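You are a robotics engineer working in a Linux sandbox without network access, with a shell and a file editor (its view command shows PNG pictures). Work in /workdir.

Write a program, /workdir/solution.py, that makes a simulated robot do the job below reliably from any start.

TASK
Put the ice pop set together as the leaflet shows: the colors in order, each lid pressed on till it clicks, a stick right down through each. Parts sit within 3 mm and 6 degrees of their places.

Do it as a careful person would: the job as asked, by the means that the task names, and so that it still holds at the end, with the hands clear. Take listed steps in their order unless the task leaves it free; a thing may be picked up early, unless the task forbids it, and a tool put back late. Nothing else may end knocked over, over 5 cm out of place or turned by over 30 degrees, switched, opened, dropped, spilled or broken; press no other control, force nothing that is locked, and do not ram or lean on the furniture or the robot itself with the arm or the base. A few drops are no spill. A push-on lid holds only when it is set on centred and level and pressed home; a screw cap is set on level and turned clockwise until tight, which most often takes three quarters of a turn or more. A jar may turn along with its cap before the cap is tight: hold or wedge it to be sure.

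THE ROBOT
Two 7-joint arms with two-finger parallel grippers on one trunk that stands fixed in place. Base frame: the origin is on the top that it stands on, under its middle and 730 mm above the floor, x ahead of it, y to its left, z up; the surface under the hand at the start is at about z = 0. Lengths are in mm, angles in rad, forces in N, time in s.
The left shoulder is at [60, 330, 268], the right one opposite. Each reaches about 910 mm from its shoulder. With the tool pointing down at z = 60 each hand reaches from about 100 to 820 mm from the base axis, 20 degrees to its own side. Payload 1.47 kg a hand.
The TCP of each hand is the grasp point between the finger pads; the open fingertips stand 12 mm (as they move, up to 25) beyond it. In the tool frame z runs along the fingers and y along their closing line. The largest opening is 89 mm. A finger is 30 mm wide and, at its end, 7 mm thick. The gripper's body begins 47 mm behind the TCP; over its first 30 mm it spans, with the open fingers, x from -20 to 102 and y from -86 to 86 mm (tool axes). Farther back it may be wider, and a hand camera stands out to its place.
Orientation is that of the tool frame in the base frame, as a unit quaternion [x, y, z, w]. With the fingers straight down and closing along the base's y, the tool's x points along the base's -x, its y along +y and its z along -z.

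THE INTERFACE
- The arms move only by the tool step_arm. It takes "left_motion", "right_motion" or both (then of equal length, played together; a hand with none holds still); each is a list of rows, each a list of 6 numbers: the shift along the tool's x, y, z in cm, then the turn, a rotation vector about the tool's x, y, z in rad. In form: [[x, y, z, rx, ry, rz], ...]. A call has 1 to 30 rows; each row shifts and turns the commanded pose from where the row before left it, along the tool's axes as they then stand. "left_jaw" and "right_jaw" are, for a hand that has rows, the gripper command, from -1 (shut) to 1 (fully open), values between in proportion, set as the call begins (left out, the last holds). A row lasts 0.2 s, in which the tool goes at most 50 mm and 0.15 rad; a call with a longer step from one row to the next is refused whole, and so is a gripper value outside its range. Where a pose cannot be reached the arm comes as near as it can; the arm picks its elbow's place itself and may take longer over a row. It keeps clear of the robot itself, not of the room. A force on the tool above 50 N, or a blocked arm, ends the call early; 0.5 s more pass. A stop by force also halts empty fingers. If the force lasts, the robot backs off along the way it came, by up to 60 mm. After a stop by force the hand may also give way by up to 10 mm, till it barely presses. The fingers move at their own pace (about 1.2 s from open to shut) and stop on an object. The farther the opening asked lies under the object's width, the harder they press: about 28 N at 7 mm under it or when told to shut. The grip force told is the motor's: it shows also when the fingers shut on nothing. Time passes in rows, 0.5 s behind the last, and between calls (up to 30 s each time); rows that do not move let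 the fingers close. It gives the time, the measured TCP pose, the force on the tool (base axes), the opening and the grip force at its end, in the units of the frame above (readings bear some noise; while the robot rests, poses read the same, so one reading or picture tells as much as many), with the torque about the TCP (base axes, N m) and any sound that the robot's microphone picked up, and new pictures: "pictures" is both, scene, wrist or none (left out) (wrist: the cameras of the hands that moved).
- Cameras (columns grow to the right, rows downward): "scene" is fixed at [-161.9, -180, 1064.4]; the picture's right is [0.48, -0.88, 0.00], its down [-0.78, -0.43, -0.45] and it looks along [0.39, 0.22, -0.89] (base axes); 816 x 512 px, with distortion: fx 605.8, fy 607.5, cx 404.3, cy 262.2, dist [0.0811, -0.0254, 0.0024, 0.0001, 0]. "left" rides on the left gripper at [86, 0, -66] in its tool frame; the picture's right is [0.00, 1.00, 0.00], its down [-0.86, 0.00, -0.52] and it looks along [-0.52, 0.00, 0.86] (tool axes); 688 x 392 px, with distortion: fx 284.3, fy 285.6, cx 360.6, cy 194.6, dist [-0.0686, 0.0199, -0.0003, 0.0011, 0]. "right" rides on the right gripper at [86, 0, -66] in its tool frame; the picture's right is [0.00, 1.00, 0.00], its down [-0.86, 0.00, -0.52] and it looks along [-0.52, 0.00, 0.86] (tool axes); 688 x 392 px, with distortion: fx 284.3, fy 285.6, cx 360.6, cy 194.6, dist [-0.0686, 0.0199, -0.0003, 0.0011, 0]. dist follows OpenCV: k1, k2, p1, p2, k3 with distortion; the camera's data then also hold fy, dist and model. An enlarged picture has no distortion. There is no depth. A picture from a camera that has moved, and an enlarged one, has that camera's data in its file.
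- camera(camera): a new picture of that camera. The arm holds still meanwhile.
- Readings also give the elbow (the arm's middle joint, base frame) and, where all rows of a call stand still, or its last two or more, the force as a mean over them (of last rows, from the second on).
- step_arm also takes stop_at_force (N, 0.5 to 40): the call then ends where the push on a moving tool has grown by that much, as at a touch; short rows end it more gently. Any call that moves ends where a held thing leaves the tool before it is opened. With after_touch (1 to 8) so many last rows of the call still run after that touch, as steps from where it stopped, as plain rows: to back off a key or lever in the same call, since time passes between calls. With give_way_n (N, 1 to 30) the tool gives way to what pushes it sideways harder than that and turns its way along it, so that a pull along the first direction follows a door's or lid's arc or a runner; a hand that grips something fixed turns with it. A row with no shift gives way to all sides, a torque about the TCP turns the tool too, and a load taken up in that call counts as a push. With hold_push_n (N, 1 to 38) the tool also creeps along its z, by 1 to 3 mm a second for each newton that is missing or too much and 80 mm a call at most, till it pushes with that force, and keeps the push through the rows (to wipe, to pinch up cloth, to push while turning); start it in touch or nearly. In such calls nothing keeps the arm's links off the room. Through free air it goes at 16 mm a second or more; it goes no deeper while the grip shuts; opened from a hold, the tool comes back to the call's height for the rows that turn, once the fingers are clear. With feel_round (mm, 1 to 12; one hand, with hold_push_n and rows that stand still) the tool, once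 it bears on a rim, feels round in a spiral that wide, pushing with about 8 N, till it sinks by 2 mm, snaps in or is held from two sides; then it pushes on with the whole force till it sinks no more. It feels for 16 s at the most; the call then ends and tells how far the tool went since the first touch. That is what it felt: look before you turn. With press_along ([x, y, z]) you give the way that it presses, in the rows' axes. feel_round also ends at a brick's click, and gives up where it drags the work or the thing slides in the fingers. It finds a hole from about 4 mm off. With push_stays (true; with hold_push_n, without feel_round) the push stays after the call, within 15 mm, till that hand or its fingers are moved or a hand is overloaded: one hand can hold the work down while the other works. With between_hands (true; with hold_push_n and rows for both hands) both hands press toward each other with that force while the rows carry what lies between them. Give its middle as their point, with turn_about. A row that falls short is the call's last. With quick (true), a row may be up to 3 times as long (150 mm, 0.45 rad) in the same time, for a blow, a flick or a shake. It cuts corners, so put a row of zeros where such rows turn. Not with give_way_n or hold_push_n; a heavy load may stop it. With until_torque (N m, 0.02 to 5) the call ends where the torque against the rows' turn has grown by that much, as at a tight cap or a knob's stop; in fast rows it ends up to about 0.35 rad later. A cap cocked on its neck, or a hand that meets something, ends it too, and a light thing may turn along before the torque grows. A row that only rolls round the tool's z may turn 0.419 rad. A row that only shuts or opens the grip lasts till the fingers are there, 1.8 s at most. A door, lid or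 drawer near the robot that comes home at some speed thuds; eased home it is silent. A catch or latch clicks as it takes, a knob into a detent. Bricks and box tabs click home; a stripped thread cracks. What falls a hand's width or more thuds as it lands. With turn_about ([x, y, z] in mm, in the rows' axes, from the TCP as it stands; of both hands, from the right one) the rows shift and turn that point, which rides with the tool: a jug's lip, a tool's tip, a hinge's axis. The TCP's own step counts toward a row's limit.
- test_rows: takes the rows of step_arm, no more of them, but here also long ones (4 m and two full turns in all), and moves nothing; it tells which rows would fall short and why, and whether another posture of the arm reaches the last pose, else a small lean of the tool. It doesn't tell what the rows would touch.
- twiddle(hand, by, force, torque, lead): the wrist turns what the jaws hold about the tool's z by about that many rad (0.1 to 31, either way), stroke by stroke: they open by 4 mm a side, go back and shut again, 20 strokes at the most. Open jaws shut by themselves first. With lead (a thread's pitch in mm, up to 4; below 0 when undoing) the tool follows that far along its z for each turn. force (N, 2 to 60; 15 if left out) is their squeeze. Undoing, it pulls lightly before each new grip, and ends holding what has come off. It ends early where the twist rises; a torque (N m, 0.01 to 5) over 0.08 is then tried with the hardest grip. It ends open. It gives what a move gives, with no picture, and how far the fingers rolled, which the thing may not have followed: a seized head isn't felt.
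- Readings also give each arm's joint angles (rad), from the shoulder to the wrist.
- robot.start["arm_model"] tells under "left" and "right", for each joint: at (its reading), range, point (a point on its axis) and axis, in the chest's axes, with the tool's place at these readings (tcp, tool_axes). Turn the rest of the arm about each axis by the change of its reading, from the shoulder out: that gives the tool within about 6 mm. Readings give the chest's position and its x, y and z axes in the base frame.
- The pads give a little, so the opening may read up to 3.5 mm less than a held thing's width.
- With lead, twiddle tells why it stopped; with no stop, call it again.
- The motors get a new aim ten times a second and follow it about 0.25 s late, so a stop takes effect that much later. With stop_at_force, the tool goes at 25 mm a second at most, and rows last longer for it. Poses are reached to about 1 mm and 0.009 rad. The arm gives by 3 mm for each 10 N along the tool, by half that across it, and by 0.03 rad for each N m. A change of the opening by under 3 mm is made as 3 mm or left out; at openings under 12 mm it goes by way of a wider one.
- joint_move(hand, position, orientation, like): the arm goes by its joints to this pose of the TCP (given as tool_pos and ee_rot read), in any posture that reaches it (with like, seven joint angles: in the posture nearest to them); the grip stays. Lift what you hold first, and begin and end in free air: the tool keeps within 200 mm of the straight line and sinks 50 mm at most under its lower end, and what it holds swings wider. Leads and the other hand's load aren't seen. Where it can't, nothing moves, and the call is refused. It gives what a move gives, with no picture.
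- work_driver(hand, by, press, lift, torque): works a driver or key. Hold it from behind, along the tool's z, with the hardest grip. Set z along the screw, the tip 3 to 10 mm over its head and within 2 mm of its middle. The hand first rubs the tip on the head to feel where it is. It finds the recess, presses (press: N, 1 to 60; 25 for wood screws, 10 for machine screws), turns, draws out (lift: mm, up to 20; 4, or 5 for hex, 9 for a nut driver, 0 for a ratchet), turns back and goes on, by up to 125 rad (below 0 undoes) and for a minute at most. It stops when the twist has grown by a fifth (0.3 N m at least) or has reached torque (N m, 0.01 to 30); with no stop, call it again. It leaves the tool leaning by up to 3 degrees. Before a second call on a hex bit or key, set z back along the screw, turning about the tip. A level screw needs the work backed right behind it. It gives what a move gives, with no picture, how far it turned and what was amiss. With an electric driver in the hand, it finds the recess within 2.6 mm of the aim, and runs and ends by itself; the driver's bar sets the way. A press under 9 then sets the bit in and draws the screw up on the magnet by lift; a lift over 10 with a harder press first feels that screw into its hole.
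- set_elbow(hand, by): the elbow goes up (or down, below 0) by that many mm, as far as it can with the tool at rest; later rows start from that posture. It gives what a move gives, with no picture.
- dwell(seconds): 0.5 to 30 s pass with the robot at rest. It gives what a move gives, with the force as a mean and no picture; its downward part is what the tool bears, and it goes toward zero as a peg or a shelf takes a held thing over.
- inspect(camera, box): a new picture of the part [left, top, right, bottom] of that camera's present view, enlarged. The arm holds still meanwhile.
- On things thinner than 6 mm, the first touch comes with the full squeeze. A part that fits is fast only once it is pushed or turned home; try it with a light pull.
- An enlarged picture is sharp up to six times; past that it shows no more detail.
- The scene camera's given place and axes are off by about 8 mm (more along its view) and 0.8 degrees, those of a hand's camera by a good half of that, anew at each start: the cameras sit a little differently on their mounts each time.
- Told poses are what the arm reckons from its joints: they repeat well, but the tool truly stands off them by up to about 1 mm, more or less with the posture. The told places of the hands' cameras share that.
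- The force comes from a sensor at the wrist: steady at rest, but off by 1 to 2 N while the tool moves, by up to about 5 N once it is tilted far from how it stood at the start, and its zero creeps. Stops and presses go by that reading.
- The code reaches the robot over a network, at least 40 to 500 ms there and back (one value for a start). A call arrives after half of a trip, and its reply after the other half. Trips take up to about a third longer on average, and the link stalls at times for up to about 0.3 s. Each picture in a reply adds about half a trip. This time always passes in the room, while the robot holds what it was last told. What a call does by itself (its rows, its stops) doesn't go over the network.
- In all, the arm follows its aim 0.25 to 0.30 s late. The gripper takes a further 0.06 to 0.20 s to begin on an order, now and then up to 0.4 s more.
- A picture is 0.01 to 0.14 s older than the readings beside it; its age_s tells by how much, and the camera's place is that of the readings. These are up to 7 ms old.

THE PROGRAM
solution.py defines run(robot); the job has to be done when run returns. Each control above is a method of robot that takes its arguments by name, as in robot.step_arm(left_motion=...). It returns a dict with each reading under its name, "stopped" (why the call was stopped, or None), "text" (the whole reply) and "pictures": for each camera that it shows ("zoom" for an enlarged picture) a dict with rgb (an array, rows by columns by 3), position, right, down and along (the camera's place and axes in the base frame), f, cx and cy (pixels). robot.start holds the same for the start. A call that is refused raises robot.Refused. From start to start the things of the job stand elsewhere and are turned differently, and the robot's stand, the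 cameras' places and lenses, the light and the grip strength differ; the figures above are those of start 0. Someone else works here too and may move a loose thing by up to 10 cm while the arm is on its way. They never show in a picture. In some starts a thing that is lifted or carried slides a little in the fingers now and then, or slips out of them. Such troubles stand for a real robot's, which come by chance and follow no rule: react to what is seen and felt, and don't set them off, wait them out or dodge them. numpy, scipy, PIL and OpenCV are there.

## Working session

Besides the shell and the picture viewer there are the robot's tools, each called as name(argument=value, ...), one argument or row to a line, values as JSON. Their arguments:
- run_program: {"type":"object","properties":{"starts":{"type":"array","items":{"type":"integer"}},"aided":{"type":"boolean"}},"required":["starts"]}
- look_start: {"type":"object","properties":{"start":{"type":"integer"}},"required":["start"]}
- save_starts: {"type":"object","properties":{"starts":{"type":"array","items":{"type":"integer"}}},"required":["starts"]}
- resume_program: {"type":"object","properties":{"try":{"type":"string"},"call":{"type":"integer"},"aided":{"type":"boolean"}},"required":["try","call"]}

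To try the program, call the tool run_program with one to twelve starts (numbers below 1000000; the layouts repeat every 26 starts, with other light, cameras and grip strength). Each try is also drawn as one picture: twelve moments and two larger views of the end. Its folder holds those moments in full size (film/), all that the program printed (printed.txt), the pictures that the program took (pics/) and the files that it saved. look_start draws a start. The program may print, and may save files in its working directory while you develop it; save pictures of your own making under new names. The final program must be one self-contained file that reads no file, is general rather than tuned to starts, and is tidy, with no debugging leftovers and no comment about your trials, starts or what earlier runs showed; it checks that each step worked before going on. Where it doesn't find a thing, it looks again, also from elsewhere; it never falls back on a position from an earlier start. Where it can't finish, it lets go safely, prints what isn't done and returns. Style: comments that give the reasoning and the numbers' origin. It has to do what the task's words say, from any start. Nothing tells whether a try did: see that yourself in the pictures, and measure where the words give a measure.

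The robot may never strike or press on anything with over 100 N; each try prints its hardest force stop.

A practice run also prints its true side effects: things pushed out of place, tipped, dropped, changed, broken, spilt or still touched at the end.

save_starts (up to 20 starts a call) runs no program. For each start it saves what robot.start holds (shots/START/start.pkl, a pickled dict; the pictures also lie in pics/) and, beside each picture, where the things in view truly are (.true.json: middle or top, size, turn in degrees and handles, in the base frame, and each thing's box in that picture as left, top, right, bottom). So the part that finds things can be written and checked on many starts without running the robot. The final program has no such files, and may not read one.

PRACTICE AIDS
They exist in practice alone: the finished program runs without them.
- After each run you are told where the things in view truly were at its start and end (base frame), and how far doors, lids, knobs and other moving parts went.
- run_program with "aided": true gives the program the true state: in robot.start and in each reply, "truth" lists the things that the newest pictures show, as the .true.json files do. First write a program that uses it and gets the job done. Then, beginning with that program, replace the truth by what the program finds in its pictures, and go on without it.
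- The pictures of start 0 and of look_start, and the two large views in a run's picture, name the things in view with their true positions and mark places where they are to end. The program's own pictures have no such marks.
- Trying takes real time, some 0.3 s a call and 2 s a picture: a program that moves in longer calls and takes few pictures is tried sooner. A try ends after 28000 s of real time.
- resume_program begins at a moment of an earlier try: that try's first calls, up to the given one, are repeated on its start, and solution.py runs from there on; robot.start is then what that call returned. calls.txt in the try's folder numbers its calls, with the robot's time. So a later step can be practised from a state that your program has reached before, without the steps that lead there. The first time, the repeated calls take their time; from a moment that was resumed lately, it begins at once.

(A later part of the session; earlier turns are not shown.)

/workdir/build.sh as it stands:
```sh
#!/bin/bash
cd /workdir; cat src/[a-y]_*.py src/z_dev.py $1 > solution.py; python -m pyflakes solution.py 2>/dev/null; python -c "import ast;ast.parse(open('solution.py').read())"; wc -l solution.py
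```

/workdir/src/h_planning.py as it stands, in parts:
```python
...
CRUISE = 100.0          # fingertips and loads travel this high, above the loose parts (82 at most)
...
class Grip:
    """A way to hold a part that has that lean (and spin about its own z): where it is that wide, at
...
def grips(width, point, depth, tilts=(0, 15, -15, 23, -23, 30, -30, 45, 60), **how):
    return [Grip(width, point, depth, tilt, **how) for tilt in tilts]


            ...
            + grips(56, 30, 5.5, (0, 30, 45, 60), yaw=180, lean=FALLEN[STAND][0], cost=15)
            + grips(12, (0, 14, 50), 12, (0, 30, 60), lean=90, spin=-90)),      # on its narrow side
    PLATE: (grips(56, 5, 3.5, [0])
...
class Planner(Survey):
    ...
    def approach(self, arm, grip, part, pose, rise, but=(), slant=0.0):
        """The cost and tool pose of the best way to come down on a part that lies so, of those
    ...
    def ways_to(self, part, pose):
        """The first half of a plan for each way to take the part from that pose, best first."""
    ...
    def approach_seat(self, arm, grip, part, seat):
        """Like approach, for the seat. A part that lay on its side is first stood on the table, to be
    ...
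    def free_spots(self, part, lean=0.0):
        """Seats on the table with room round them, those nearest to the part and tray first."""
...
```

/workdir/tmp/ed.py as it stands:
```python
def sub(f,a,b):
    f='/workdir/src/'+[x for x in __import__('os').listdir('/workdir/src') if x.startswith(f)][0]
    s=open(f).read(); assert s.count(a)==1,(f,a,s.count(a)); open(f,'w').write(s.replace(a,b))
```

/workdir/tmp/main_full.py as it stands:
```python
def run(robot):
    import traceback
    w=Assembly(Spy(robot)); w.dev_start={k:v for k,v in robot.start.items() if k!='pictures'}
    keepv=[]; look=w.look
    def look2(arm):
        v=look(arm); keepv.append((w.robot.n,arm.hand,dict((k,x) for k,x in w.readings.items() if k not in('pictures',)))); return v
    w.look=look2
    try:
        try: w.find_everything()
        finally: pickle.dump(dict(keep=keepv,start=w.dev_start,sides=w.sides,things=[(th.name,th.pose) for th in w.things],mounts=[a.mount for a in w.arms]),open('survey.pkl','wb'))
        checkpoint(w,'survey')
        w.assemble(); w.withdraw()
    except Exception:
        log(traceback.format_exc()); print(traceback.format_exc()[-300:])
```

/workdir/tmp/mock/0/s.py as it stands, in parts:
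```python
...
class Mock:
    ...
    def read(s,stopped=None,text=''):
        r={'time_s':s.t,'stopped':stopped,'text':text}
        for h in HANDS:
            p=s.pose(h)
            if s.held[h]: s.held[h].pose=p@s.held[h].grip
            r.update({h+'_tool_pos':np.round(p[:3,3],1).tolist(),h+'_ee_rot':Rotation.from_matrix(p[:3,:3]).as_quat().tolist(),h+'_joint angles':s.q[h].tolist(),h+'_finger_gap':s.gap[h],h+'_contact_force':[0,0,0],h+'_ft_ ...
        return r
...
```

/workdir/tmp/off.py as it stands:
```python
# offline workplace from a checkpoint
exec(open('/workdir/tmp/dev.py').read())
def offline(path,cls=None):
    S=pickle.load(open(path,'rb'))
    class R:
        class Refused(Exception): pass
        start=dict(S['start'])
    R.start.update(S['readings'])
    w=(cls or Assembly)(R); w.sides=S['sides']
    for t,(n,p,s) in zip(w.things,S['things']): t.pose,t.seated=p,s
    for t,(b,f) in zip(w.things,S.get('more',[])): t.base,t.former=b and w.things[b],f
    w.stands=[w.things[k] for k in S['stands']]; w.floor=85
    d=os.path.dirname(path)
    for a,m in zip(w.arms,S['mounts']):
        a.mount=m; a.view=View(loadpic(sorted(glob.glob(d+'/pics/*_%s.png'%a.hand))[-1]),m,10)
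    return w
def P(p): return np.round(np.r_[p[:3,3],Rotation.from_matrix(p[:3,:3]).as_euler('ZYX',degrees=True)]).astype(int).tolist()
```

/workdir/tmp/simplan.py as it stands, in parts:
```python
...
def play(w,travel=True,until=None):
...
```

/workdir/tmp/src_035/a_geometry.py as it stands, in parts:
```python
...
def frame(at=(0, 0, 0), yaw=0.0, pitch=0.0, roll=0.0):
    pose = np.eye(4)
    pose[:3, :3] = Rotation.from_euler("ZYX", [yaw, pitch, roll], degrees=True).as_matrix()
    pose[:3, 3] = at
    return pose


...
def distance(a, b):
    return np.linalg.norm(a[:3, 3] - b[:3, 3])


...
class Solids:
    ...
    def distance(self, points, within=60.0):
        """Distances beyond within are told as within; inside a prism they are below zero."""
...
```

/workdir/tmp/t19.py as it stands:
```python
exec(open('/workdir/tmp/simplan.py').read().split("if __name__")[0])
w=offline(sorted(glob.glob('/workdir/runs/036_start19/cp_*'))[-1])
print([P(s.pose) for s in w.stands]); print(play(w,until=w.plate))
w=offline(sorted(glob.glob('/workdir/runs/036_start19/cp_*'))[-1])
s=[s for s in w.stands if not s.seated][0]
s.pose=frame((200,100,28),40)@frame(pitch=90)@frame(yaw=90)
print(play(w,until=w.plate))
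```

```bash
cd /workdir && cat tmp/simplan.py; cat tmp/ed.py; time python tmp/t19.py
```

```text
# plays the planner through a job, without the robot; simplan.py CP [seed...]
exec(open('/workdir/tmp/off.py').read())
def short(n): n=n.split(); return n[0][0]+n[1][0].upper() if len(n)>1 else n[0][2]
def teleport(w,arm,pose,gap=None):
    j=arm.kinematics.solve(pose)[0][0]; w.readings[arm.hand+'_joint angles']=j.tolist(); w.readings[arm.hand+'_tool_pos']=pose[:3,3].tolist(); w.readings[arm.hand+'_ee_rot']=Rotation.from_matrix(pose[:3,:3]).as_quat().tolist()
    if gap is not None: w.readings[arm.hand+'_finger_gap']=gap
def kinematic(w):
    def turn_joints(arm,pose,like):
        teleport(w,arm,pose); w.readings[arm.hand+'_joint angles']=like.tolist()
        if arm.load: arm.load.pose=pose@arm.load.grip
        return True
    w.turn_joints=turn_joints
def do_move(w,part,plan,travel):
    arm=plan.arm; g=plan.grip; part.pose=plan.start
    if travel:
        tips=lowest_point(plan.pick,g.width); hover=max(top_of(part)+36-tips,CRUISE+10-tips); up=way_up(plan.pick,g.slant)
        w.readings[arm.hand+'_finger_gap']=g.width+SPARE
        w.go(arm,shifted(plan.pick,hover*up)); teleport(w,arm,shifted(plan.pick,CRUISE*up),g.width)
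        part.grip=inverse(plan.pick)@part.pose; arm.load=part
        try: w.go(arm,shifted(plan.place,plan.seat.rise*UP))
        except Blocked: arm.load=None; part.pose=plan.start; raise
        arm.load=None
    part.pose=plan.seat.pose; part.seated=bool(plan.seat.supports); part.base=None
    if travel: teleport(w,arm,shifted(plan.place,max(max(top_of(part)+35,CRUISE+10)-lowest_point(plan.place,g.width+10),0)*UP))
def play(w,travel=True,until=None):
    out=[]; kinematic(w); w.stands.sort(key=lambda stand: carry(inverse(w.tray.pose), stand.middle)[0]); worst=0
    for n in range(45):
        to_do=w.still_to_do()
        if not to_do or (until and until.seated): break
        t=time.time()
        try: part,plan=w.next_move(to_do)
        except Trouble as e: out.append('FAIL %s %s'%(e,P(to_do[0][0].pose))); break
        worst=max(worst,time.time()-t)
        out.append('%s%s%s%s'%(short(part.name),'<>'[plan.arm.hand=='right'],plan.grip.tilt or '','~'*(not plan.seat.supports)))
        try: do_move(w,part,plan,travel)
        except Blocked as e: out.append('[%s]'%e); w.failed.append((plan.arm,plan.pick))
    else: out.append('LOOP')
    return ' '.join(out)+' (%.0fs)'%worst
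if __name__=='__main__':
    for r in sys.argv[1:]:
        w=offline(sorted(glob.glob('/workdir/runs/%s/cp_*'%r))[0]); print(r,play(w),flush=True)
def sub(f,a,b):
    f='/workdir/src/'+[x for x in __import__('os').listdir('/workdir/src') if x.startswith(f)][0]
    s=open(f).read(); assert s.count(a)==1,(f,a,s.count(a)); open(f,'w').write(s.replace(a,b))
[[319, 19, 4, -93, 0, 0], [157, -210, 11, 11, 86, 180]]
a<60~ a>45~ a< rP> (1s)
rM<~ gM<-15~ pM<-30~ FAIL no hand can take the stand to its place [200, 100, 28, 130, 0, 90] (2s)
real	0m16.570s
user	0m15.957s
sys	0m0.154s
```

```bash
cd /workdir && cat src/d_finding.py
```

```text
# ---------------------------------------------------------------------------------------------
# Finding: patches of a part's paint suggest places, and its silhouette in all views decides
# ---------------------------------------------------------------------------------------------

class Search:
    """Looks for one thing in some views. What the known things cover tells nothing either way,
    unless its paint shows there: it may stand in front of them, or lie on them."""

    def __init__(self, views, thing, known, allowed):
        self.thing, self.allowed = thing, allowed
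        # The robot and the leaflet may pass for any paint, and blurred warm colours for wood.
        alike = (None, thing.paint, *(COLOURS[:3] if thing.paint == "wood" else ()))
        self.views = []
        for view in views:
            free, paint = view.clear.copy(), view.likeness(thing.paint)
            for other in known + view.robot:
                if view.window(other):
                    covered = view.draw(Shape(other.shape.pieces), other.pose)
                    covered = cv2.dilate(covered, np.ones((3, 3)), iterations=int(view.focal[0] / 400) + 2) > 0
                    if thing.shape in FALLEN and other.shape is not BOARD and other.paint not in alike:
                        covered &= paint < 0.5
                    if thing.paint == "white" and other.shape is TRAY:
                        covered |= cv2.dilate(view.draw(STRIP_AND_LABELS, other.pose), np.ones((5, 5))) > 0
                    free &= ~covered
            self.views.append((view, free, paint * free))

    def overlap(self, pose, views=None):
        """The share that silhouette and paint have in common; less where little of it shows."""
        shape, common, joint = self.thing.shape, 0.0, 0.0
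        for view, free, paint in self.views if views is None else views:
            window = view.window(self.thing.at(pose), grow=0.2)
            if window:
                part = np.s_[window[1]:window[3], window[0]:window[2]]
                drawn = view.draw(shape, pose, window) * free[part]
                lit = shape.lit if lean_of(pose) < 45 else None
                due = drawn if lit is None else drawn * np.maximum(view.draw(lit, pose, window), 0.05 + 0.15 * paint[part])
                whole = cv2.contourArea(cv2.convexHull(
                    view.project(carry(pose, (lit or shape).corners)).astype(np.float32))) + 1
                common += (due * paint[part]).sum() / whole
                joint += (due + (1 - drawn) * paint[part]).sum() / whole
        return common / (joint + 0.3)

    def support(self, pose):
        """Like the overlap, but half of it counts without the view that helps most, since a lit
        patch can fool any one view."""
        without = min(self.overlap(pose, self.views[:k] + self.views[k + 1:]) for k in range(len(self.views)))
        return (self.overlap(pose) + without) / 2

    def patches(self):
        """Each view's patches of the paint that are of about the right size, by their middle pixels."""
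        shape = self.thing.shape
        for entry in self.views:
            view, _, paint = entry
            patches = cv2.morphologyEx((paint > 0.5).astype(np.uint8), cv2.MORPH_CLOSE, np.ones((5, 5)))
            _, _, stats, centres = cv2.connectedComponentsWithStats(patches)
            for area, centre in zip(stats[1:, cv2.CC_STAT_AREA], centres[1:]):
                size = area / (shape.radius * view.scale_at(view.onto(centre, 20)[0])) ** 2
                if (0.015 if shape is STICK else 0.08) < size < 6:
                    yield entry, centre

    def guess(self, entry, at, lean):
        """The pose with its middle there and that lean that best explains this one view."""
        shape = self.thing.shape
        turns = np.arange(0, 360 if lean % 180 else shape.period or 1, 6 if shape is STICK else 15)
        return max((frame(at, turn, lean) @ frame(-shape.middle) for turn in turns),
                   key=lambda pose: self.overlap(pose, [entry]))

    def on_the_table(self, lean):
        """(overlap, pose) of the likeliest place where it rests on the table with that lean."""
        height = carry(self.thing.shape.lying(lean), self.thing.shape.middle)[2]
        places = [(entry, entry[0].onto(centre, height)[0]) for entry, centre in self.patches()]
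        return self.best([self.guess(entry, at, lean) for entry, at in places if self.allowed(at)], False)

    def anywhere(self):
        """The same, but it may lean on other things or lie on them. The other views tell how far
        along its ray a patch is."""
        blurred = [(view, cv2.GaussianBlur(paint, (0, 0), 4 * view.focal[0] / 300)) for view, _, paint in self.views]
        places = []
        for entry, centre in self.patches():
            ray = entry[0].onto([centre] * 26, np.arange(3, 133, 5))
            support = sum(sample(paint, view.project(ray)[None])[0] for view, paint in blurred)
            at = np.average(ray, 0, np.exp(8 * support))
            if self.allowed(at):
                places.append((support.max(), entry, at))
        places.sort(key=lambda place: -place[0])
        leans = range(0, 91, 15) if self.thing.shape in (STICK, PLATE) else range(0, 181, 20)
        return self.best([self.thing.former] + [self.guess(entry, at, lean) for _, entry, at in places[:6]
                                                for lean in leans], True)

    def best(self, guesses, propped):
        found = []
        for score, pose in sorted(((self.overlap(pose), pose) for pose in guesses), key=lambda pair: -pair[0]):
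            if len(found) < (7 if propped else 4) and score > 0.1 and all(
                    distance(pose, other) > 20 or angle_between(pose, other) > 30 for _, other in found):
                found.append(self.polish(pose, propped))
        return max((pair for pair in found if self.allowed(pair[1][:3, 3])), key=lambda pair: pair[0],
                   default=(0, None))

    def polish(self, pose, propped):
        """Slides and turns it on the table, and if propped also along and round its own axes, in
        ever smaller steps."""
        shape = self.thing.shape
        score = self.overlap(pose)
        sliding = [0, 1, 5] if shape.period or lean_of(pose) > 10 else [0, 1]
        step = max(shape.radius / 3, 12.0)
        while step > 1 - 0.5 * propped:
            steps = np.diag([step] * 3 + [np.degrees(step / shape.radius)] * 3)
            own = pose @ frame(shape.middle)
            level = frame(own[:3, 3], yaw_of(pose))
            moves = [(level, steps[k]) for k in sliding] + [(own, change) for change in steps] * propped
            trials = [about @ screw(sign * change) @ inverse(about) @ pose for about, change in moves for sign in (-1, 1)]
            trials = [shifted(trial, max(-carry(trial, shape.corners)[:, 2].min(), 0) * UP) for trial in trials]
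            better, moved = max(((self.overlap(trial), trial) for trial in trials), key=lambda pair: pair[0])
            if better > score + 1e-3:
                score, pose = better, moved
            else:
                step /= 2
        return score, pose
```

```bash
cd /workdir && cat > tmp/t19b.py <<'EOF'
exec(open('/workdir/tmp/simplan.py').read().split("if __name__")[0])
w=offline(sorted(glob.glob('/workdir/runs/036_start19/cp_*'))[-1])
s=[s for s in w.stands if not s.seated][0]
print([(t.name,P(t.pose)) for t in w.things if distance(t.pose,frame((200,100,0)))<200])
for at,yaw in (((200,100,28),40),((450,-100,28),100),((300,-250,28),200)):
  s.pose=frame(at,yaw)@frame(pitch=90)@frame(yaw=90)
  for y in (14,-14):
    for tilt in (0,30,45,60):
        g=Grip(12,(0,y,50),12,tilt,lean=90,spin=-90)
        print(at,y,tilt,[round(w.approach(a,g,s,s.pose,CRUISE)[0],1) for a in w.arms],[round(min(w.approach_seat(a,g,s,sp)[0] for sp in w.free_spots(s)[:12]),1) for a in w.arms])
EOF
python tmp/t19b.py
```

```text
[('red mold', [223, 124, 0, 0, 0, 0]), ('green mold', [170, 0, 0, 0, 0, 0]), ('purple mold', [149, 210, 0, 0, 0, 0]), ('stand', [319, 19, 4, -93, 0, 0])]
(200, 100, 28) 14 0 [np.float64(inf), np.float64(inf)] [inf, inf]
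(200, 100, 28) 14 30 [np.float64(inf), np.float64(inf)] [np.float64(inf), np.float64(inf)]
(200, 100, 28) 14 45 [np.float64(inf), np.float64(inf)] [np.float64(0.3), np.float64(0.4)]
(200, 100, 28) 14 60 [np.float64(inf), inf] [np.float64(0.0), np.float64(0.0)]
(200, 100, 28) -14 0 [np.float64(inf), np.float64(inf)] [inf, inf]
(200, 100, 28) -14 30 [np.float64(inf), np.float64(inf)] [np.float64(inf), np.float64(inf)]
(200, 100, 28) -14 45 [np.float64(inf), np.float64(inf)] [np.float64(0.3), np.float64(1.3)]
(200, 100, 28) -14 60 [np.float64(inf), inf] [np.float64(0.0), np.float64(0.0)]
(450, -100, 28) 14 0 [np.float64(inf), np.float64(inf)] [inf, inf]
(450, -100, 28) 14 30 [np.float64(inf), np.float64(inf)] [np.float64(inf), np.float64(inf)]
(450, -100, 28) 14 45 [np.float64(inf), np.float64(inf)] [np.float64(0.3), np.float64(0.3)]
(450, -100, 28) 14 60 [np.float64(inf), np.float64(inf)] [np.float64(0.0), np.float64(0.0)]
(450, -100, 28) -14 0 [np.float64(0.1), np.float64(0.5)] [inf, inf]
(450, -100, 28) -14 30 [np.float64(0.4), np.float64(0.6)] [np.float64(inf), np.float64(inf)]
(450, -100, 28) -14 45 [np.float64(0.6), np.float64(0.6)] [np.float64(1.6), np.float64(1.5)]
(450, -100, 28) -14 60 [np.float64(2.7), np.float64(2.5)] [np.float64(0.0), np.float64(0.0)]
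(300, -250, 28) 14 0 [np.float64(inf), inf] [inf, inf]
(300, -250, 28) 14 30 [np.float64(inf), inf] [np.float64(inf), np.float64(inf)]
(300, -250, 28) 14 45 [np.float64(inf), inf] [np.float64(0.3), np.float64(0.3)]
(300, -250, 28) 14 60 [np.float64(inf), inf] [np.float64(0.1), np.float64(0.0)]
(300, -250, 28) -14 0 [np.float64(2.6), inf] [inf, inf]
(300, -250, 28) -14 30 [np.float64(inf), inf] [np.float64(inf), np.float64(inf)]
(300, -250, 28) -14 45 [np.float64(inf), inf] [np.float64(2.2), np.float64(0.3)]
(300, -250, 28) -14 60 [np.float64(inf), inf] [np.float64(0.1), np.float64(0.0)]
```

```bash
cd /workdir && python - <<'EOF'
exec(open('tmp/ed.py').read())
sub('h',"grips(12, (0, 14, 50), 12, (0, 30, 60), lean=90, spin=-90)","grips(12, (0, -14, 50), 12, (0, 45, 60), lean=90, spin=-90)")
EOF
sed -i 's/frame((200,100,28),40)/frame((300,-250,28),200)/' tmp/t19.py; ./build.sh tmp/main_full.py; python tmp/t19.py
```

```text
2388 solution.py
[[319, 19, 4, -93, 0, 0], [157, -210, 11, 11, 86, 180]]
a<60~ a>45~ a< rP> (1s)
FAIL no hand can take the stand to its place [300, -250, 28, -70, 0, 90] (0s)
```

```bash
cd /workdir && cat > tmp/t19c.py <<'EOF'
exec(open('/workdir/tmp/simplan.py').read().split("if __name__")[0])
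for at,yaw in (((450,-100,28),100),((300,-250,28),200),((300,-250,28),20),((450,200,28),20),((450,200,28),200)):
  w=offline(sorted(glob.glob('/workdir/runs/036_start19/cp_*'))[-1])
  s=[s for s in w.stands if not s.seated][0]
  s.pose=frame(at,yaw)@frame(pitch=90)@frame(yaw=90)
  print(at,yaw,[(round(p.cost),p.arm.hand,p.grip.tilt,p.grip.width) for p in w.ways_to(s,s.pose)])
  print(play(w,until=w.plate))
print([(t.name,P(t.pose)) for t in w.things])
EOF
python tmp/t19c.py
```

```text
(450, -100, 28) 100 [(1, 'left', 45, 12), (1, 'right', 45, 12), (10, 'right', 60, 12), (10, 'left', 60, 12), (23, 'left', 0, 12), (23, 'right', 0, 12)]
a<45~ a< rP> (1s)
(300, -250, 28) 200 [(25, 'left', 0, 12)]
FAIL no hand can take the stand to its place [300, -250, 28, -70, 0, 90] (0s)
(300, -250, 28) 20 [(1, 'left', 45, 12), (19, 'left', 60, 12), (25, 'left', 0, 12)]
a<45~ a<-15 rP> (1s)
(450, 200, 28) 20 [(24, 'left', 0, 12), (31, 'right', 0, 12), (34, 'left', 45, 12)]
a<45~ a< rP> (5s)
(450, 200, 28) 200 [(1, 'right', 45, 12), (1, 'left', 45, 12), (14, 'right', 60, 12), (20, 'left', 60, 12), (24, 'right', 0, 12), (24, 'left', 0, 12)]
a>45~ a< rP> (2s)
[('leaflet', [540, -67, 0, 0, 30, 0]), ('tray', [313, -122, 0, -93, 0, 0]), ('stick block', [511, -403, 0, 92, 0, 0]), ('stick', [513, -475, 5, 92, 0, 0]), ('stick', [512, -439, 5, 92, 0, 0]), ('stick', [511, -403, 5, 92, 0, 0]), ('stick', [510, -367, 5, 92, 0, 0]), ('stick', [509, -331, 5, 92, 0, 0]), ('rack plate', [319, 17, 72, -68, 0, 0]), ('red mold', [223, 124, 0, 0, 0, 0]), ('orange mold', [433, 246, 0, 0, 0, 0]), ('yellow mold', [302, 346, 0, 0, 0, 0]), ('green mold', [170, 0, 0, 0, 0, 0]), ('purple mold', [149, 210, 0, 0, 0, 0]), ('red lid', [409, -406, 0, 0, 0, 0]), ('orange lid', [202, -565, 0, 0, 0, 0]), ('yellow lid', [163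, -467, 0, 0, 0, 0]), ('green lid', [187, -367, 0, 0, 0, 0]), ('purple lid', [304, -632, 0, 0, 0, 0]), ('stand', [320, 16, 4, -93, 0, 0]), ('stand', [319, 19, 4, -93, 0, 0])]
```

run_program(
  starts=[19,22,12,17,0,4],
)

```text
start 19: the program ran to its end; ended at 1403 s after 915 calls; force stops 0; side effects: none; picture: runs/037_start19/film.png
truly, at the start (base frame, mm): drip tray middle [313.0, -119.0, 9.0], turned -92.0 degrees; end stand middle [449.0, 87.0, 41.0], turned 45.0 degrees; end stand middle [502.0, -147.0, 41.0], turned -7.0 degrees; rack plate middle [434.0, -123.0, 5.0], turned -87.0 degrees; red pop mold middle [224.0, 125.0, 40.0], turned 109.0 degrees; wooden stick middle [509.0, -329.0, 73.0], turned -88.0 degrees; orange pop mold middle [432.0, 248.0, 40.0], turned 96.0 degrees; wooden stick middle [510.0, -365.0, 73.0], turned -88.0 degrees; yellow pop mold middle [301.0, 348.0, 40.0], turned -179.0 degrees; wooden stick middle [512.0, -401.0, 73.0], turned -88.0 degrees; green pop mold middle [148.0, -102.0, 40.0], turned -12.0 degrees; wooden stick middle [513.0, -437.0, 73.0], turned -88.0 degrees; purple pop mold middle [150.0, 211.0, 40.0], turned 168.0 degrees; wooden stick middle [514.0, -473.0, 73.0], turned -88.0 degrees; red mold lid middle [410.0, -404.0, 12.0], turned -67.0 degrees; orange mold lid middle [208.0, -561.0, 12.0], turned -130.0 degrees
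truly, at the end (base frame, mm): drip tray middle [313.0, -120.0, 9.0], turned -92.0 degrees; end stand middle [318.0, 18.0, 45.0], turned -92.0 degrees; end stand middle [308.0, -257.0, 45.0], turned 88.0 degrees; rack plate middle [312.0, -120.0, 77.0], turned -92.0 degrees; red pop mold middle [317.0, -19.0, 60.0], turned 73.0 degrees; wooden stick middle [309.0, -221.0, 92.0], turned -78.0 degrees; orange pop mold middle [315.0, -70.0, 60.0], turned 16.0 degrees; wooden stick middle [310.0, -170.0, 92.0], turned -61.0 degrees; yellow pop mold middle [312.0, -121.0, 60.0], turned 102.0 degrees; wooden stick middle [312.0, -121.0, 92.0], turned -61.0 degrees; green pop mold middle [310.0, -170.0, 60.0], turned -16.0 degrees; wooden stick middle [315.0, -70.0, 92.0], turned -57.0 degrees; purple pop mold middle [309.0, -220.0, 60.0], turned -80.0 degrees; wooden stick middle [317.0, -19.0, 92.0], turned -38.0 degrees; red mold lid middle [317.0, -19.0, 103.0], turned 77.0 degrees; orange mold lid middle [315.0, -70.0, 103.0], turned -26.0 degrees

start 22: the program ran to its end; ended at 1121 s after 767 calls; force stops 0; side effects: none; picture: runs/037_start22/film.png
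truly, at the start (base frame, mm): drip tray middle [191.0, 148.0, 9.0], turned 98.0 degrees; end stand middle [255.0, 446.0, 41.0], turned -171.0 degrees; end stand middle [173.0, 387.0, 41.0], turned -83.0 degrees; rack plate middle [403.0, 172.0, 5.0], turned -89.0 degrees; red pop mold middle [263.0, 531.0, 40.0], turned 92.0 degrees; wooden stick middle [444.0, -45.0, 73.0], turned -90.0 degrees; orange pop mold middle [388.0, 624.0, 40.0], turned 104.0 degrees; wooden stick middle [444.0, -81.0, 73.0], turned -90.0 degrees; yellow pop mold middle [70.0, 535.0, 40.0], turned 81.0 degrees; wooden stick middle [444.0, -117.0, 73.0], turned -90.0 degrees; green pop mold middle [439.0, 471.0, 40.0], turned -59.0 degrees; wooden stick middle [444.0, -153.0, 73.0], turned -90.0 degrees; purple pop mold middle [325.0, 311.0, 40.0], turned 144.0 degrees; wooden stick middle [443.0, -189.0, 73.0], turned -90.0 degrees; red mold lid middle [286.0, -89.0, 12.0], turned -123.0 degrees; yellow mold lid middle [272.0, -201.0, 12.0], turned -161.0 degrees
truly, at the end (base frame, mm): drip tray middle [192.0, 148.0, 9.0], turned 98.0 degrees; end stand middle [173.0, 285.0, 45.0], turned 98.0 degrees; end stand middle [211.0, 11.0, 45.0], turned -82.0 degrees; rack plate middle [193.0, 148.0, 77.0], turned 98.0 degrees; red pop mold middle [205.0, 49.0, 60.0], turned -36.0 degrees; wooden stick middle [178.0, 249.0, 92.0], turned -83.0 degrees; orange pop mold middle [199.0, 99.0, 60.0], turned 7.0 degrees; wooden stick middle [185.0, 196.0, 92.0], turned -173.0 degrees; yellow pop mold middle [192.0, 147.0, 60.0], turned -75.0 degrees; wooden stick middle [192.0, 146.0, 92.0], turned -114.0 degrees; green pop mold middle [185.0, 197.0, 60.0], turned -74.0 degrees; wooden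 stick middle [199.0, 98.0, 92.0], turned -112.0 degrees; purple pop mold middle [178.0, 248.0, 60.0], turned 107.0 degrees; wooden stick middle [205.0, 49.0, 92.0], turned -111.0 degrees; red mold lid middle [205.0, 49.0, 103.0], turned -130.0 degrees; orange mold lid middle [199.0, 99.0, 103.0], turned -5.0 degrees

start 12: the program ran to its end; ended at 1174 s after 714 calls; force stops 0; side effects: none; picture: runs/037_start12/film.png
truly, at the start (base frame, mm): drip tray middle [358.0, -146.0, 9.0], turned -49.0 degrees; end stand middle [158.0, 12.0, 41.0], turned 33.0 degrees; end stand middle [522.0, -48.0, 41.0], turned -154.0 degrees; rack plate middle [473.0, -100.0, 5.0], turned -42.0 degrees; red pop mold middle [139.0, -216.0, 40.0], turned -38.0 degrees; wooden stick middle [666.0, -200.0, 73.0], turned -31.0 degrees; orange pop mold middle [280.0, -306.0, 40.0], turned 68.0 degrees; wooden stick middle [697.0, -219.0, 73.0], turned -31.0 degrees; yellow pop mold middle [210.0, 145.0, 40.0], turned -104.0 degrees; wooden stick middle [728.0, -237.0, 73.0], turned -31.0 degrees; green pop mold middle [108.0, 127.0, 40.0], turned -9.0 degrees; wooden stick middle [759.0, -255.0, 73.0], turned -31.0 degrees; purple pop mold middle [22.0, -129.0, 40.0], turned 40.0 degrees; wooden stick middle [790.0, -274.0, 73.0], turned -31.0 degrees; red mold lid middle [521.0, -334.0, 12.0], turned -56.0 degrees; orange mold lid middle [483.0, -589.0, 12.0], turned 127.0 degrees
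truly, at the end (base frame, mm): drip tray middle [357.0, -146.0, 9.0], turned -49.0 degrees; end stand middle [266.0, -42.0, 45.0], turned -49.0 degrees; end stand middle [448.0, -250.0, 45.0], turned -49.0 degrees; rack plate middle [357.0, -147.0, 77.0], turned -49.0 degrees; red pop mold middle [291.0, -70.0, 60.0], turned -61.0 degrees; wooden stick middle [422.0, -220.0, 92.0], turned -33.0 degrees; orange pop mold middle [325.0, -109.0, 60.0], turned 93.0 degrees; wooden stick middle [389.0, -184.0, 92.0], turned -33.0 degrees; yellow pop mold middle [357.0, -147.0, 60.0], turned 133.0 degrees; wooden stick middle [356.0, -147.0, 92.0], turned -19.0 degrees; green pop mold middle [389.0, -184.0, 60.0], turned -57.0 degrees; wooden stick middle [324.0, -109.0, 92.0], turned -17.0 degrees; purple pop mold middle [422.0, -221.0, 60.0], turned 156.0 degrees; wooden stick middle [291.0, -70.0, 92.0], turned 132.0 degrees; red mold lid middle [291.0, -70.0, 103.0], turned 64.0 degrees; orange mold lid middle [325.0, -109.0, 103.0], turned -151.0 degrees

start 17: the program ran to its end; ended at 1606 s after 963 calls; force stops 0; side effects: none; picture: runs/037_start17/film.png
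truly, at the start (base frame, mm): drip tray middle [303.0, -24.0, 9.0], turned -86.0 degrees; end stand middle [472.0, 229.0, 41.0], turned -130.0 degrees; rack plate middle [464.0, -19.0, 5.0], turned -85.0 degrees; red pop mold middle [344.0, 420.0, 40.0], turned -61.0 degrees; wooden stick middle [492.0, -218.0, 73.0], turned -112.0 degrees; orange pop mold middle [186.0, -18.0, 40.0], turned -51.0 degrees; wooden stick middle [478.0, -251.0, 73.0], turned -112.0 degrees; yellow pop mold middle [269.0, 192.0, 40.0], turned 109.0 degrees; wooden stick middle [465.0, -285.0, 73.0], turned -112.0 degrees; wooden stick middle [451.0, -318.0, 73.0], turned -112.0 degrees; purple pop mold middle [165.0, 179.0, 40.0], turned 78.0 degrees; wooden stick middle [438.0, -351.0, 73.0], turned -112.0 degrees; red mold lid middle [303.0, -309.0, 12.0], turned -86.0 degrees; yellow mold lid middle [200.0, -287.0, 12.0], turned -81.0 degrees; green mold lid middle [180.0, -224.0, 12.0], turned 0.0 degrees; purple mold lid middle [171.0, -358.0, 12.0], turned 84.0 degrees
truly, at the end (base frame, mm): drip tray middle [301.0, -24.0, 9.0], turned -85.0 degrees; end stand middle [289.0, 114.0, 45.0], turned -85.0 degrees; end stand middle [313.0, -161.0, 45.0], turned 95.0 degrees; rack plate middle [301.0, -23.0, 77.0], turned -85.0 degrees; red pop mold middle [294.0, 77.0, 60.0], turned -84.0 degrees; wooden stick middle [309.0, -124.0, 92.0], turned -85.0 degrees; orange pop mold middle [298.0, 26.0, 60.0], turned -31.0 degrees; wooden stick middle [305.0, -74.0, 92.0], turned -115.0 degrees; yellow pop mold middle [301.0, -23.0, 60.0], turned 143.0 degrees; wooden stick middle [301.0, -24.0, 92.0], turned -115.0 degrees; green pop mold middle [305.0, -73.0, 60.0], turned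 81.0 degrees; wooden stick middle [297.0, 25.0, 92.0], turned -114.0 degrees; purple pop mold middle [309.0, -123.0, 60.0], turned -135.0 degrees; wooden stick middle [293.0, 77.0, 92.0], turned -109.0 degrees; red mold lid middle [294.0, 77.0, 103.0], turned -108.0 degrees; orange mold lid middle [298.0, 26.0, 103.0], turned -110.0 degrees

start 0: the program ran to its end; ended at 1298 s after 946 calls; force stops 0; side effects: none; picture: runs/037_start0/film.png
truly, at the start (base frame, mm): drip tray middle [260.0, 24.0, 9.0], turned -84.0 degrees; end stand middle [331.0, 374.0, 41.0], turned 134.0 degrees; end stand middle [364.0, 298.0, 41.0], turned 67.0 degrees; rack plate middle [405.0, 1.0, 5.0], turned -95.0 degrees; red pop mold middle [450.0, 248.0, 40.0], turned 85.0 degrees; wooden stick middle [396.0, -209.0, 73.0], turned -77.0 degrees; orange pop mold middle [113.0, -6.0, 40.0], turned -36.0 degrees; wooden stick middle [404.0, -245.0, 73.0], turned -77.0 degrees; yellow pop mold middle [72.0, 193.0, 40.0], turned 96.0 degrees; wooden stick middle [412.0, -280.0, 73.0], turned -77.0 degrees; green pop mold middle [230.0, 307.0, 40.0], turned 94.0 degrees; wooden stick middle [420.0, -315.0, 73.0], turned -77.0 degrees; purple pop mold middle [79.0, 75.0, 40.0], turned -40.0 degrees; wooden stick middle [428.0, -350.0, 73.0], turned -77.0 degrees; red mold lid middle [262.0, -292.0, 12.0], turned -73.0 degrees; yellow mold lid middle [75.0, -197.0, 12.0], turned -99.0 degrees
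truly, at the end (base frame, mm): drip tray middle [260.0, 24.0, 9.0], turned -84.0 degrees; end stand middle [247.0, 161.0, 45.0], turned 96.0 degrees; end stand middle [273.0, -113.0, 45.0], turned 96.0 degrees; rack plate middle [260.0, 24.0, 77.0], turned -84.0 degrees; red pop mold middle [249.0, 122.0, 60.0], turned 47.0 degrees; wooden stick middle [271.0, -77.0, 92.0], turned -39.0 degrees; orange pop mold middle [255.0, 74.0, 60.0], turned 60.0 degrees; wooden stick middle [266.0, -27.0, 92.0], turned -69.0 degrees; yellow pop mold middle [259.0, 23.0, 60.0], turned -108.0 degrees; wooden stick middle [259.0, 22.0, 92.0], turned -68.0 degrees; green pop mold middle [266.0, -26.0, 60.0], turned 69.0 degrees; wooden stick middle [254.0, 74.0, 92.0], turned -69.0 degrees; purple pop mold middle [270.0, -77.0, 60.0], turned -165.0 degrees; wooden stick middle [250.0, 121.0, 92.0], turned -70.0 degrees; red mold lid middle [249.0, 122.0, 103.0], turned -97.0 degrees; orange mold lid middle [255.0, 74.0, 103.0], turned 6.0 degrees

start 4: the program ran to its end; ended at 1289 s after 841 calls; force stops 0; side effects: none; picture: runs/037_start4/film.png
truly, at the start (base frame, mm): drip tray middle [307.0, 155.0, 9.0], turned -97.0 degrees; end stand middle [285.0, 488.0, 41.0], turned -124.0 degrees; end stand middle [383.0, 409.0, 41.0], turned -165.0 degrees; rack plate middle [419.0, 161.0, 5.0], turned 90.0 degrees; red pop mold middle [174.0, 251.0, 40.0], turned 16.0 degrees; wooden stick middle [556.0, -58.0, 73.0], turned -129.0 degrees; orange pop mold middle [183.0, 21.0, 40.0], turned -113.0 degrees; wooden stick middle [533.0, -86.0, 73.0], turned -129.0 degrees; yellow pop mold middle [145.0, 537.0, 40.0], turned -63.0 degrees;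 wooden stick middle [510.0, -114.0, 73.0], turned -129.0 degrees; green pop mold middle [265.0, 552.0, 40.0], turned -90.0 degrees; wooden stick middle [487.0, -142.0, 73.0], turned -129.0 degrees; purple pop mold middle [457.0, 548.0, 40.0], turned 44.0 degrees; wooden stick middle [464.0, -170.0, 73.0], turned -129.0 degrees; red mold lid middle [382.0, -107.0, 12.0], turned -110.0 degrees; yellow mold lid middle [236.0, -138.0, 12.0], turned -125.0 degrees
truly, at the end (base frame, mm): drip tray middle [307.0, 154.0, 9.0], turned -97.0 degrees; end stand middle [323.0, 291.0, 45.0], turned 83.0 degrees; end stand middle [290.0, 16.0, 45.0], turned 83.0 degrees; rack plate middle [307.0, 154.0, 77.0], turned 83.0 degrees; red pop mold middle [318.0, 253.0, 60.0], turned 39.0 degrees; wooden stick middle [295.0, 55.0, 92.0], turned -96.0 degrees; orange pop mold middle [312.0, 205.0, 60.0], turned -106.0 degrees; wooden stick middle [301.0, 104.0, 92.0], turned -133.0 degrees; yellow pop mold middle [307.0, 154.0, 60.0], turned 127.0 degrees; wooden stick middle [306.0, 154.0, 92.0], turned -113.0 degrees; green pop mold middle [301.0, 105.0, 60.0], turned 176.0 degrees; wooden stick middle [312.0, 204.0, 92.0], turned -116.0 degrees; purple pop mold middle [294.0, 56.0, 60.0], turned -23.0 degrees; wooden stick middle [317.0, 252.0, 91.0], turned -5.0 degrees; red mold lid middle [318.0, 253.0, 103.0], turned -58.0 degrees; orange mold lid middle [312.0, 205.0, 103.0], turned -88.0 degrees
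```

```bash
cd /workdir && python tmp/sm.py 037 | grep -v NUDGE | cut -c1-220
```

```text
037_start0:  cal:plate 4 1.00 cal:plate 4 1.00 survey#67 a<-15 a< rP> [#137 rack plate DROP] rP< rM< oM< yM<-23 gM>-15!? [#298 right hand cannot get down to green mold] gM>-23 pM> rL< oL>-30~ oL< yL<-30~ yL< gL< [#544 gr
  SEEN right [-1.33, 2.2] [-1.12, 1.08] [0.37, 2.37] [0.59, 2.06] [0.05, 1.76] [4.0, 4.0, 3.98, 3.87, 3.93]
  SEEN right [0.97, -1.09] [-0.9, -0.47] [0.8, -1.5] [0.7, -1.83] [0.79, -2.15] [3.87, 3.87, 3.64, 3.54, 3.64]
  SEEN right [1.34, -0.85] [-0.56, -0.12] [1.23, -0.94] [0.78, 0.84] [1.11, 0.35] [3.79, 3.79, 3.69, 3.67, 3.65]
  low: #671 stick 0.52
   t 1271.5 cpu 105
037_start12:  cal:plate 4 0.98 cal:plate 4 0.98 survey#67 a> a> rP< rM>-30 oM< yM> gM> pM<15 rL> oL> yL> gL> pL> i>15 i>-15 [#567 stick misfit] i> i> i>
  SEEN right [-0.58, 0.8] [0.34, 0.83] [0.55, 0.25] [1.75, 0.98] [-0.65, 0.87] [4.0, 3.93, 4.0, 3.97, 3.81]
  SEEN right [-0.51, 0.82] [0.43, 0.83] [0.62, 0.26] [0.06, 0.05] [-0.62, 0.86] [4.0, 3.93, 4.0, 3.88, 3.79]
  low: #591 stick 0.53
   t 1136.2 cpu 77
037_start17:  cal:plate 4 1.00 cal:plate 4 1.00 survey#77 a<30! [#105 stand misfit] [#119 stand misfit] a< rP> [#178 rack plate DROP] rP< rM< [#247 red mold missing] rM< oM< yM> gM>15 pM>-15 rL< oL>-30~ [#474 orange lid 
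  SEEN right [-0.69, 1.48] [0.0, 1.05] [-0.55, 0.7] [-1.53, -0.88] [0.22, 0.07] [4.0, 3.89, 4.0, 4.0, 4.0]
  SEEN right [-0.67, 1.45] [-0.03, 0.94] [-0.58, 0.56] [0.06, -0.22] [0.19, -0.01] [4.0, 3.86, 4.0, 4.0, 4.0]
  low: id stand 0.40/0.61; #98 stand 0.40; #113 stand 0.39; #126 stand 0.49; #649 green lid 0.52; #649 green lid 0.54; #649 green lid 0.54
   t 1575.5 cpu 111
037_start19:  cal:plate 4 0.95 cal:plate 4 0.96 survey#65 a> a< rP> [#156 rack plate misfit] rM> oM< yM<-15 gM< pM<-30 rL> oL> yL>-30~ yL> gL>-30~ gL< [#518 green lid misfit] pL> i> i> i> i> i>
  SEEN right [-0.82, 2.77] [1.35, 3.07] [0.35, 2.25] [2.06, 1.47] [0.74, 2.17] [4.0, 3.95, 3.88, 4.0, 3.93]
  SEEN right [-0.91, 0.6] [0.03, -1.99] [0.13, -2.13] [0.02, -1.21] [-0.68, -1.94] [3.87, 3.67, 3.56, 3.74, 3.72]
  SEEN right [-1.02, 0.63] [2.1, -0.04] [1.29, -0.17] [0.1, -1.15] [0.99, 0.25] [3.75, 3.74, 3.66, 3.67, 3.86]
  SEEN right [-0.69, 0.65] [0.58, 0.56] [1.45, -0.16] [0.25, -1.12] [1.13, 0.29] [3.88, 3.78, 3.64, 3.69, 3.85]
  low: #307 purple mold 0.51; #416 yellow lid 0.53; #512 green lid 0.45; #512 green lid 0.52; #525 green lid 0.51
   t 1374.7 cpu 89
037_start22:  cal:plate 4 0.97 cal:plate 4 0.98 survey#62 a<-23 a<~ a<-23 rP> rM< oM< yM<-23 gM<-23 pM<-30 rL< oL<-30~ oL> yL< gL>-15 pL<-15 i> i> i> i>-15 i<-15
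  SEEN left [0.85, -2.56] [0.07, -0.66] [-1.49, -0.46] [-1.01, -0.04] [-1.21, -1.28] [4.0, 3.9, 3.76, 3.81, 3.89]
  SEEN left [-0.65, -0.21] [0.23, -0.82] [-1.39, -0.43] [-1.01, 0.18] [0.82, -0.46] [4.0, 3.87, 3.84, 3.77, 4.0]
  low: id stand 0.48/0.58; id stand 0.49/0.38; id stand 0.45/0.63; #606 stick 0.54
   t 1095.5 cpu 93
037_start4:  cal:plate 4 0.98 cal:plate 4 0.96 survey#63 a< a< rP> rM<-23 oM> yM<-15 gM< pM< rL> oL<-30~ oL< [#405 orange lid misfit] yL< gL> pL> i< i> i> i> i>
  SEEN right [1.01, 2.03] [-0.16, 1.95] [0.46, 0.82] [1.74, 0.93] [2.25, 1.56] [4.0, 4.0, 3.79, 3.99, 4.0]
  SEEN right [-1.72, 2.2] [-1.27, -0.49] [-0.43, 0.37] [-0.62, 0.11] [-0.74, -0.46] [4.0, 4.0, 3.9, 3.68, 3.64]
  SEEN right [-1.15, 2.86] [-1.3, 0.06] [-0.46, 0.8] [-0.66, 0.35] [-0.74, -0.3] [4.0, 4.0, 3.85, 3.74, 3.7]
  SEEN right [-0.24, -0.58] [-1.36, -0.55] [-0.47, 0.33] [-0.68, 0.05] [-0.77, -0.48] [4.0, 4.0, 3.86, 3.67, 3.81]
  low: id green mold 0.45/0.31; id stand 0.45/0.46
   t 1255.6 cpu 78
```

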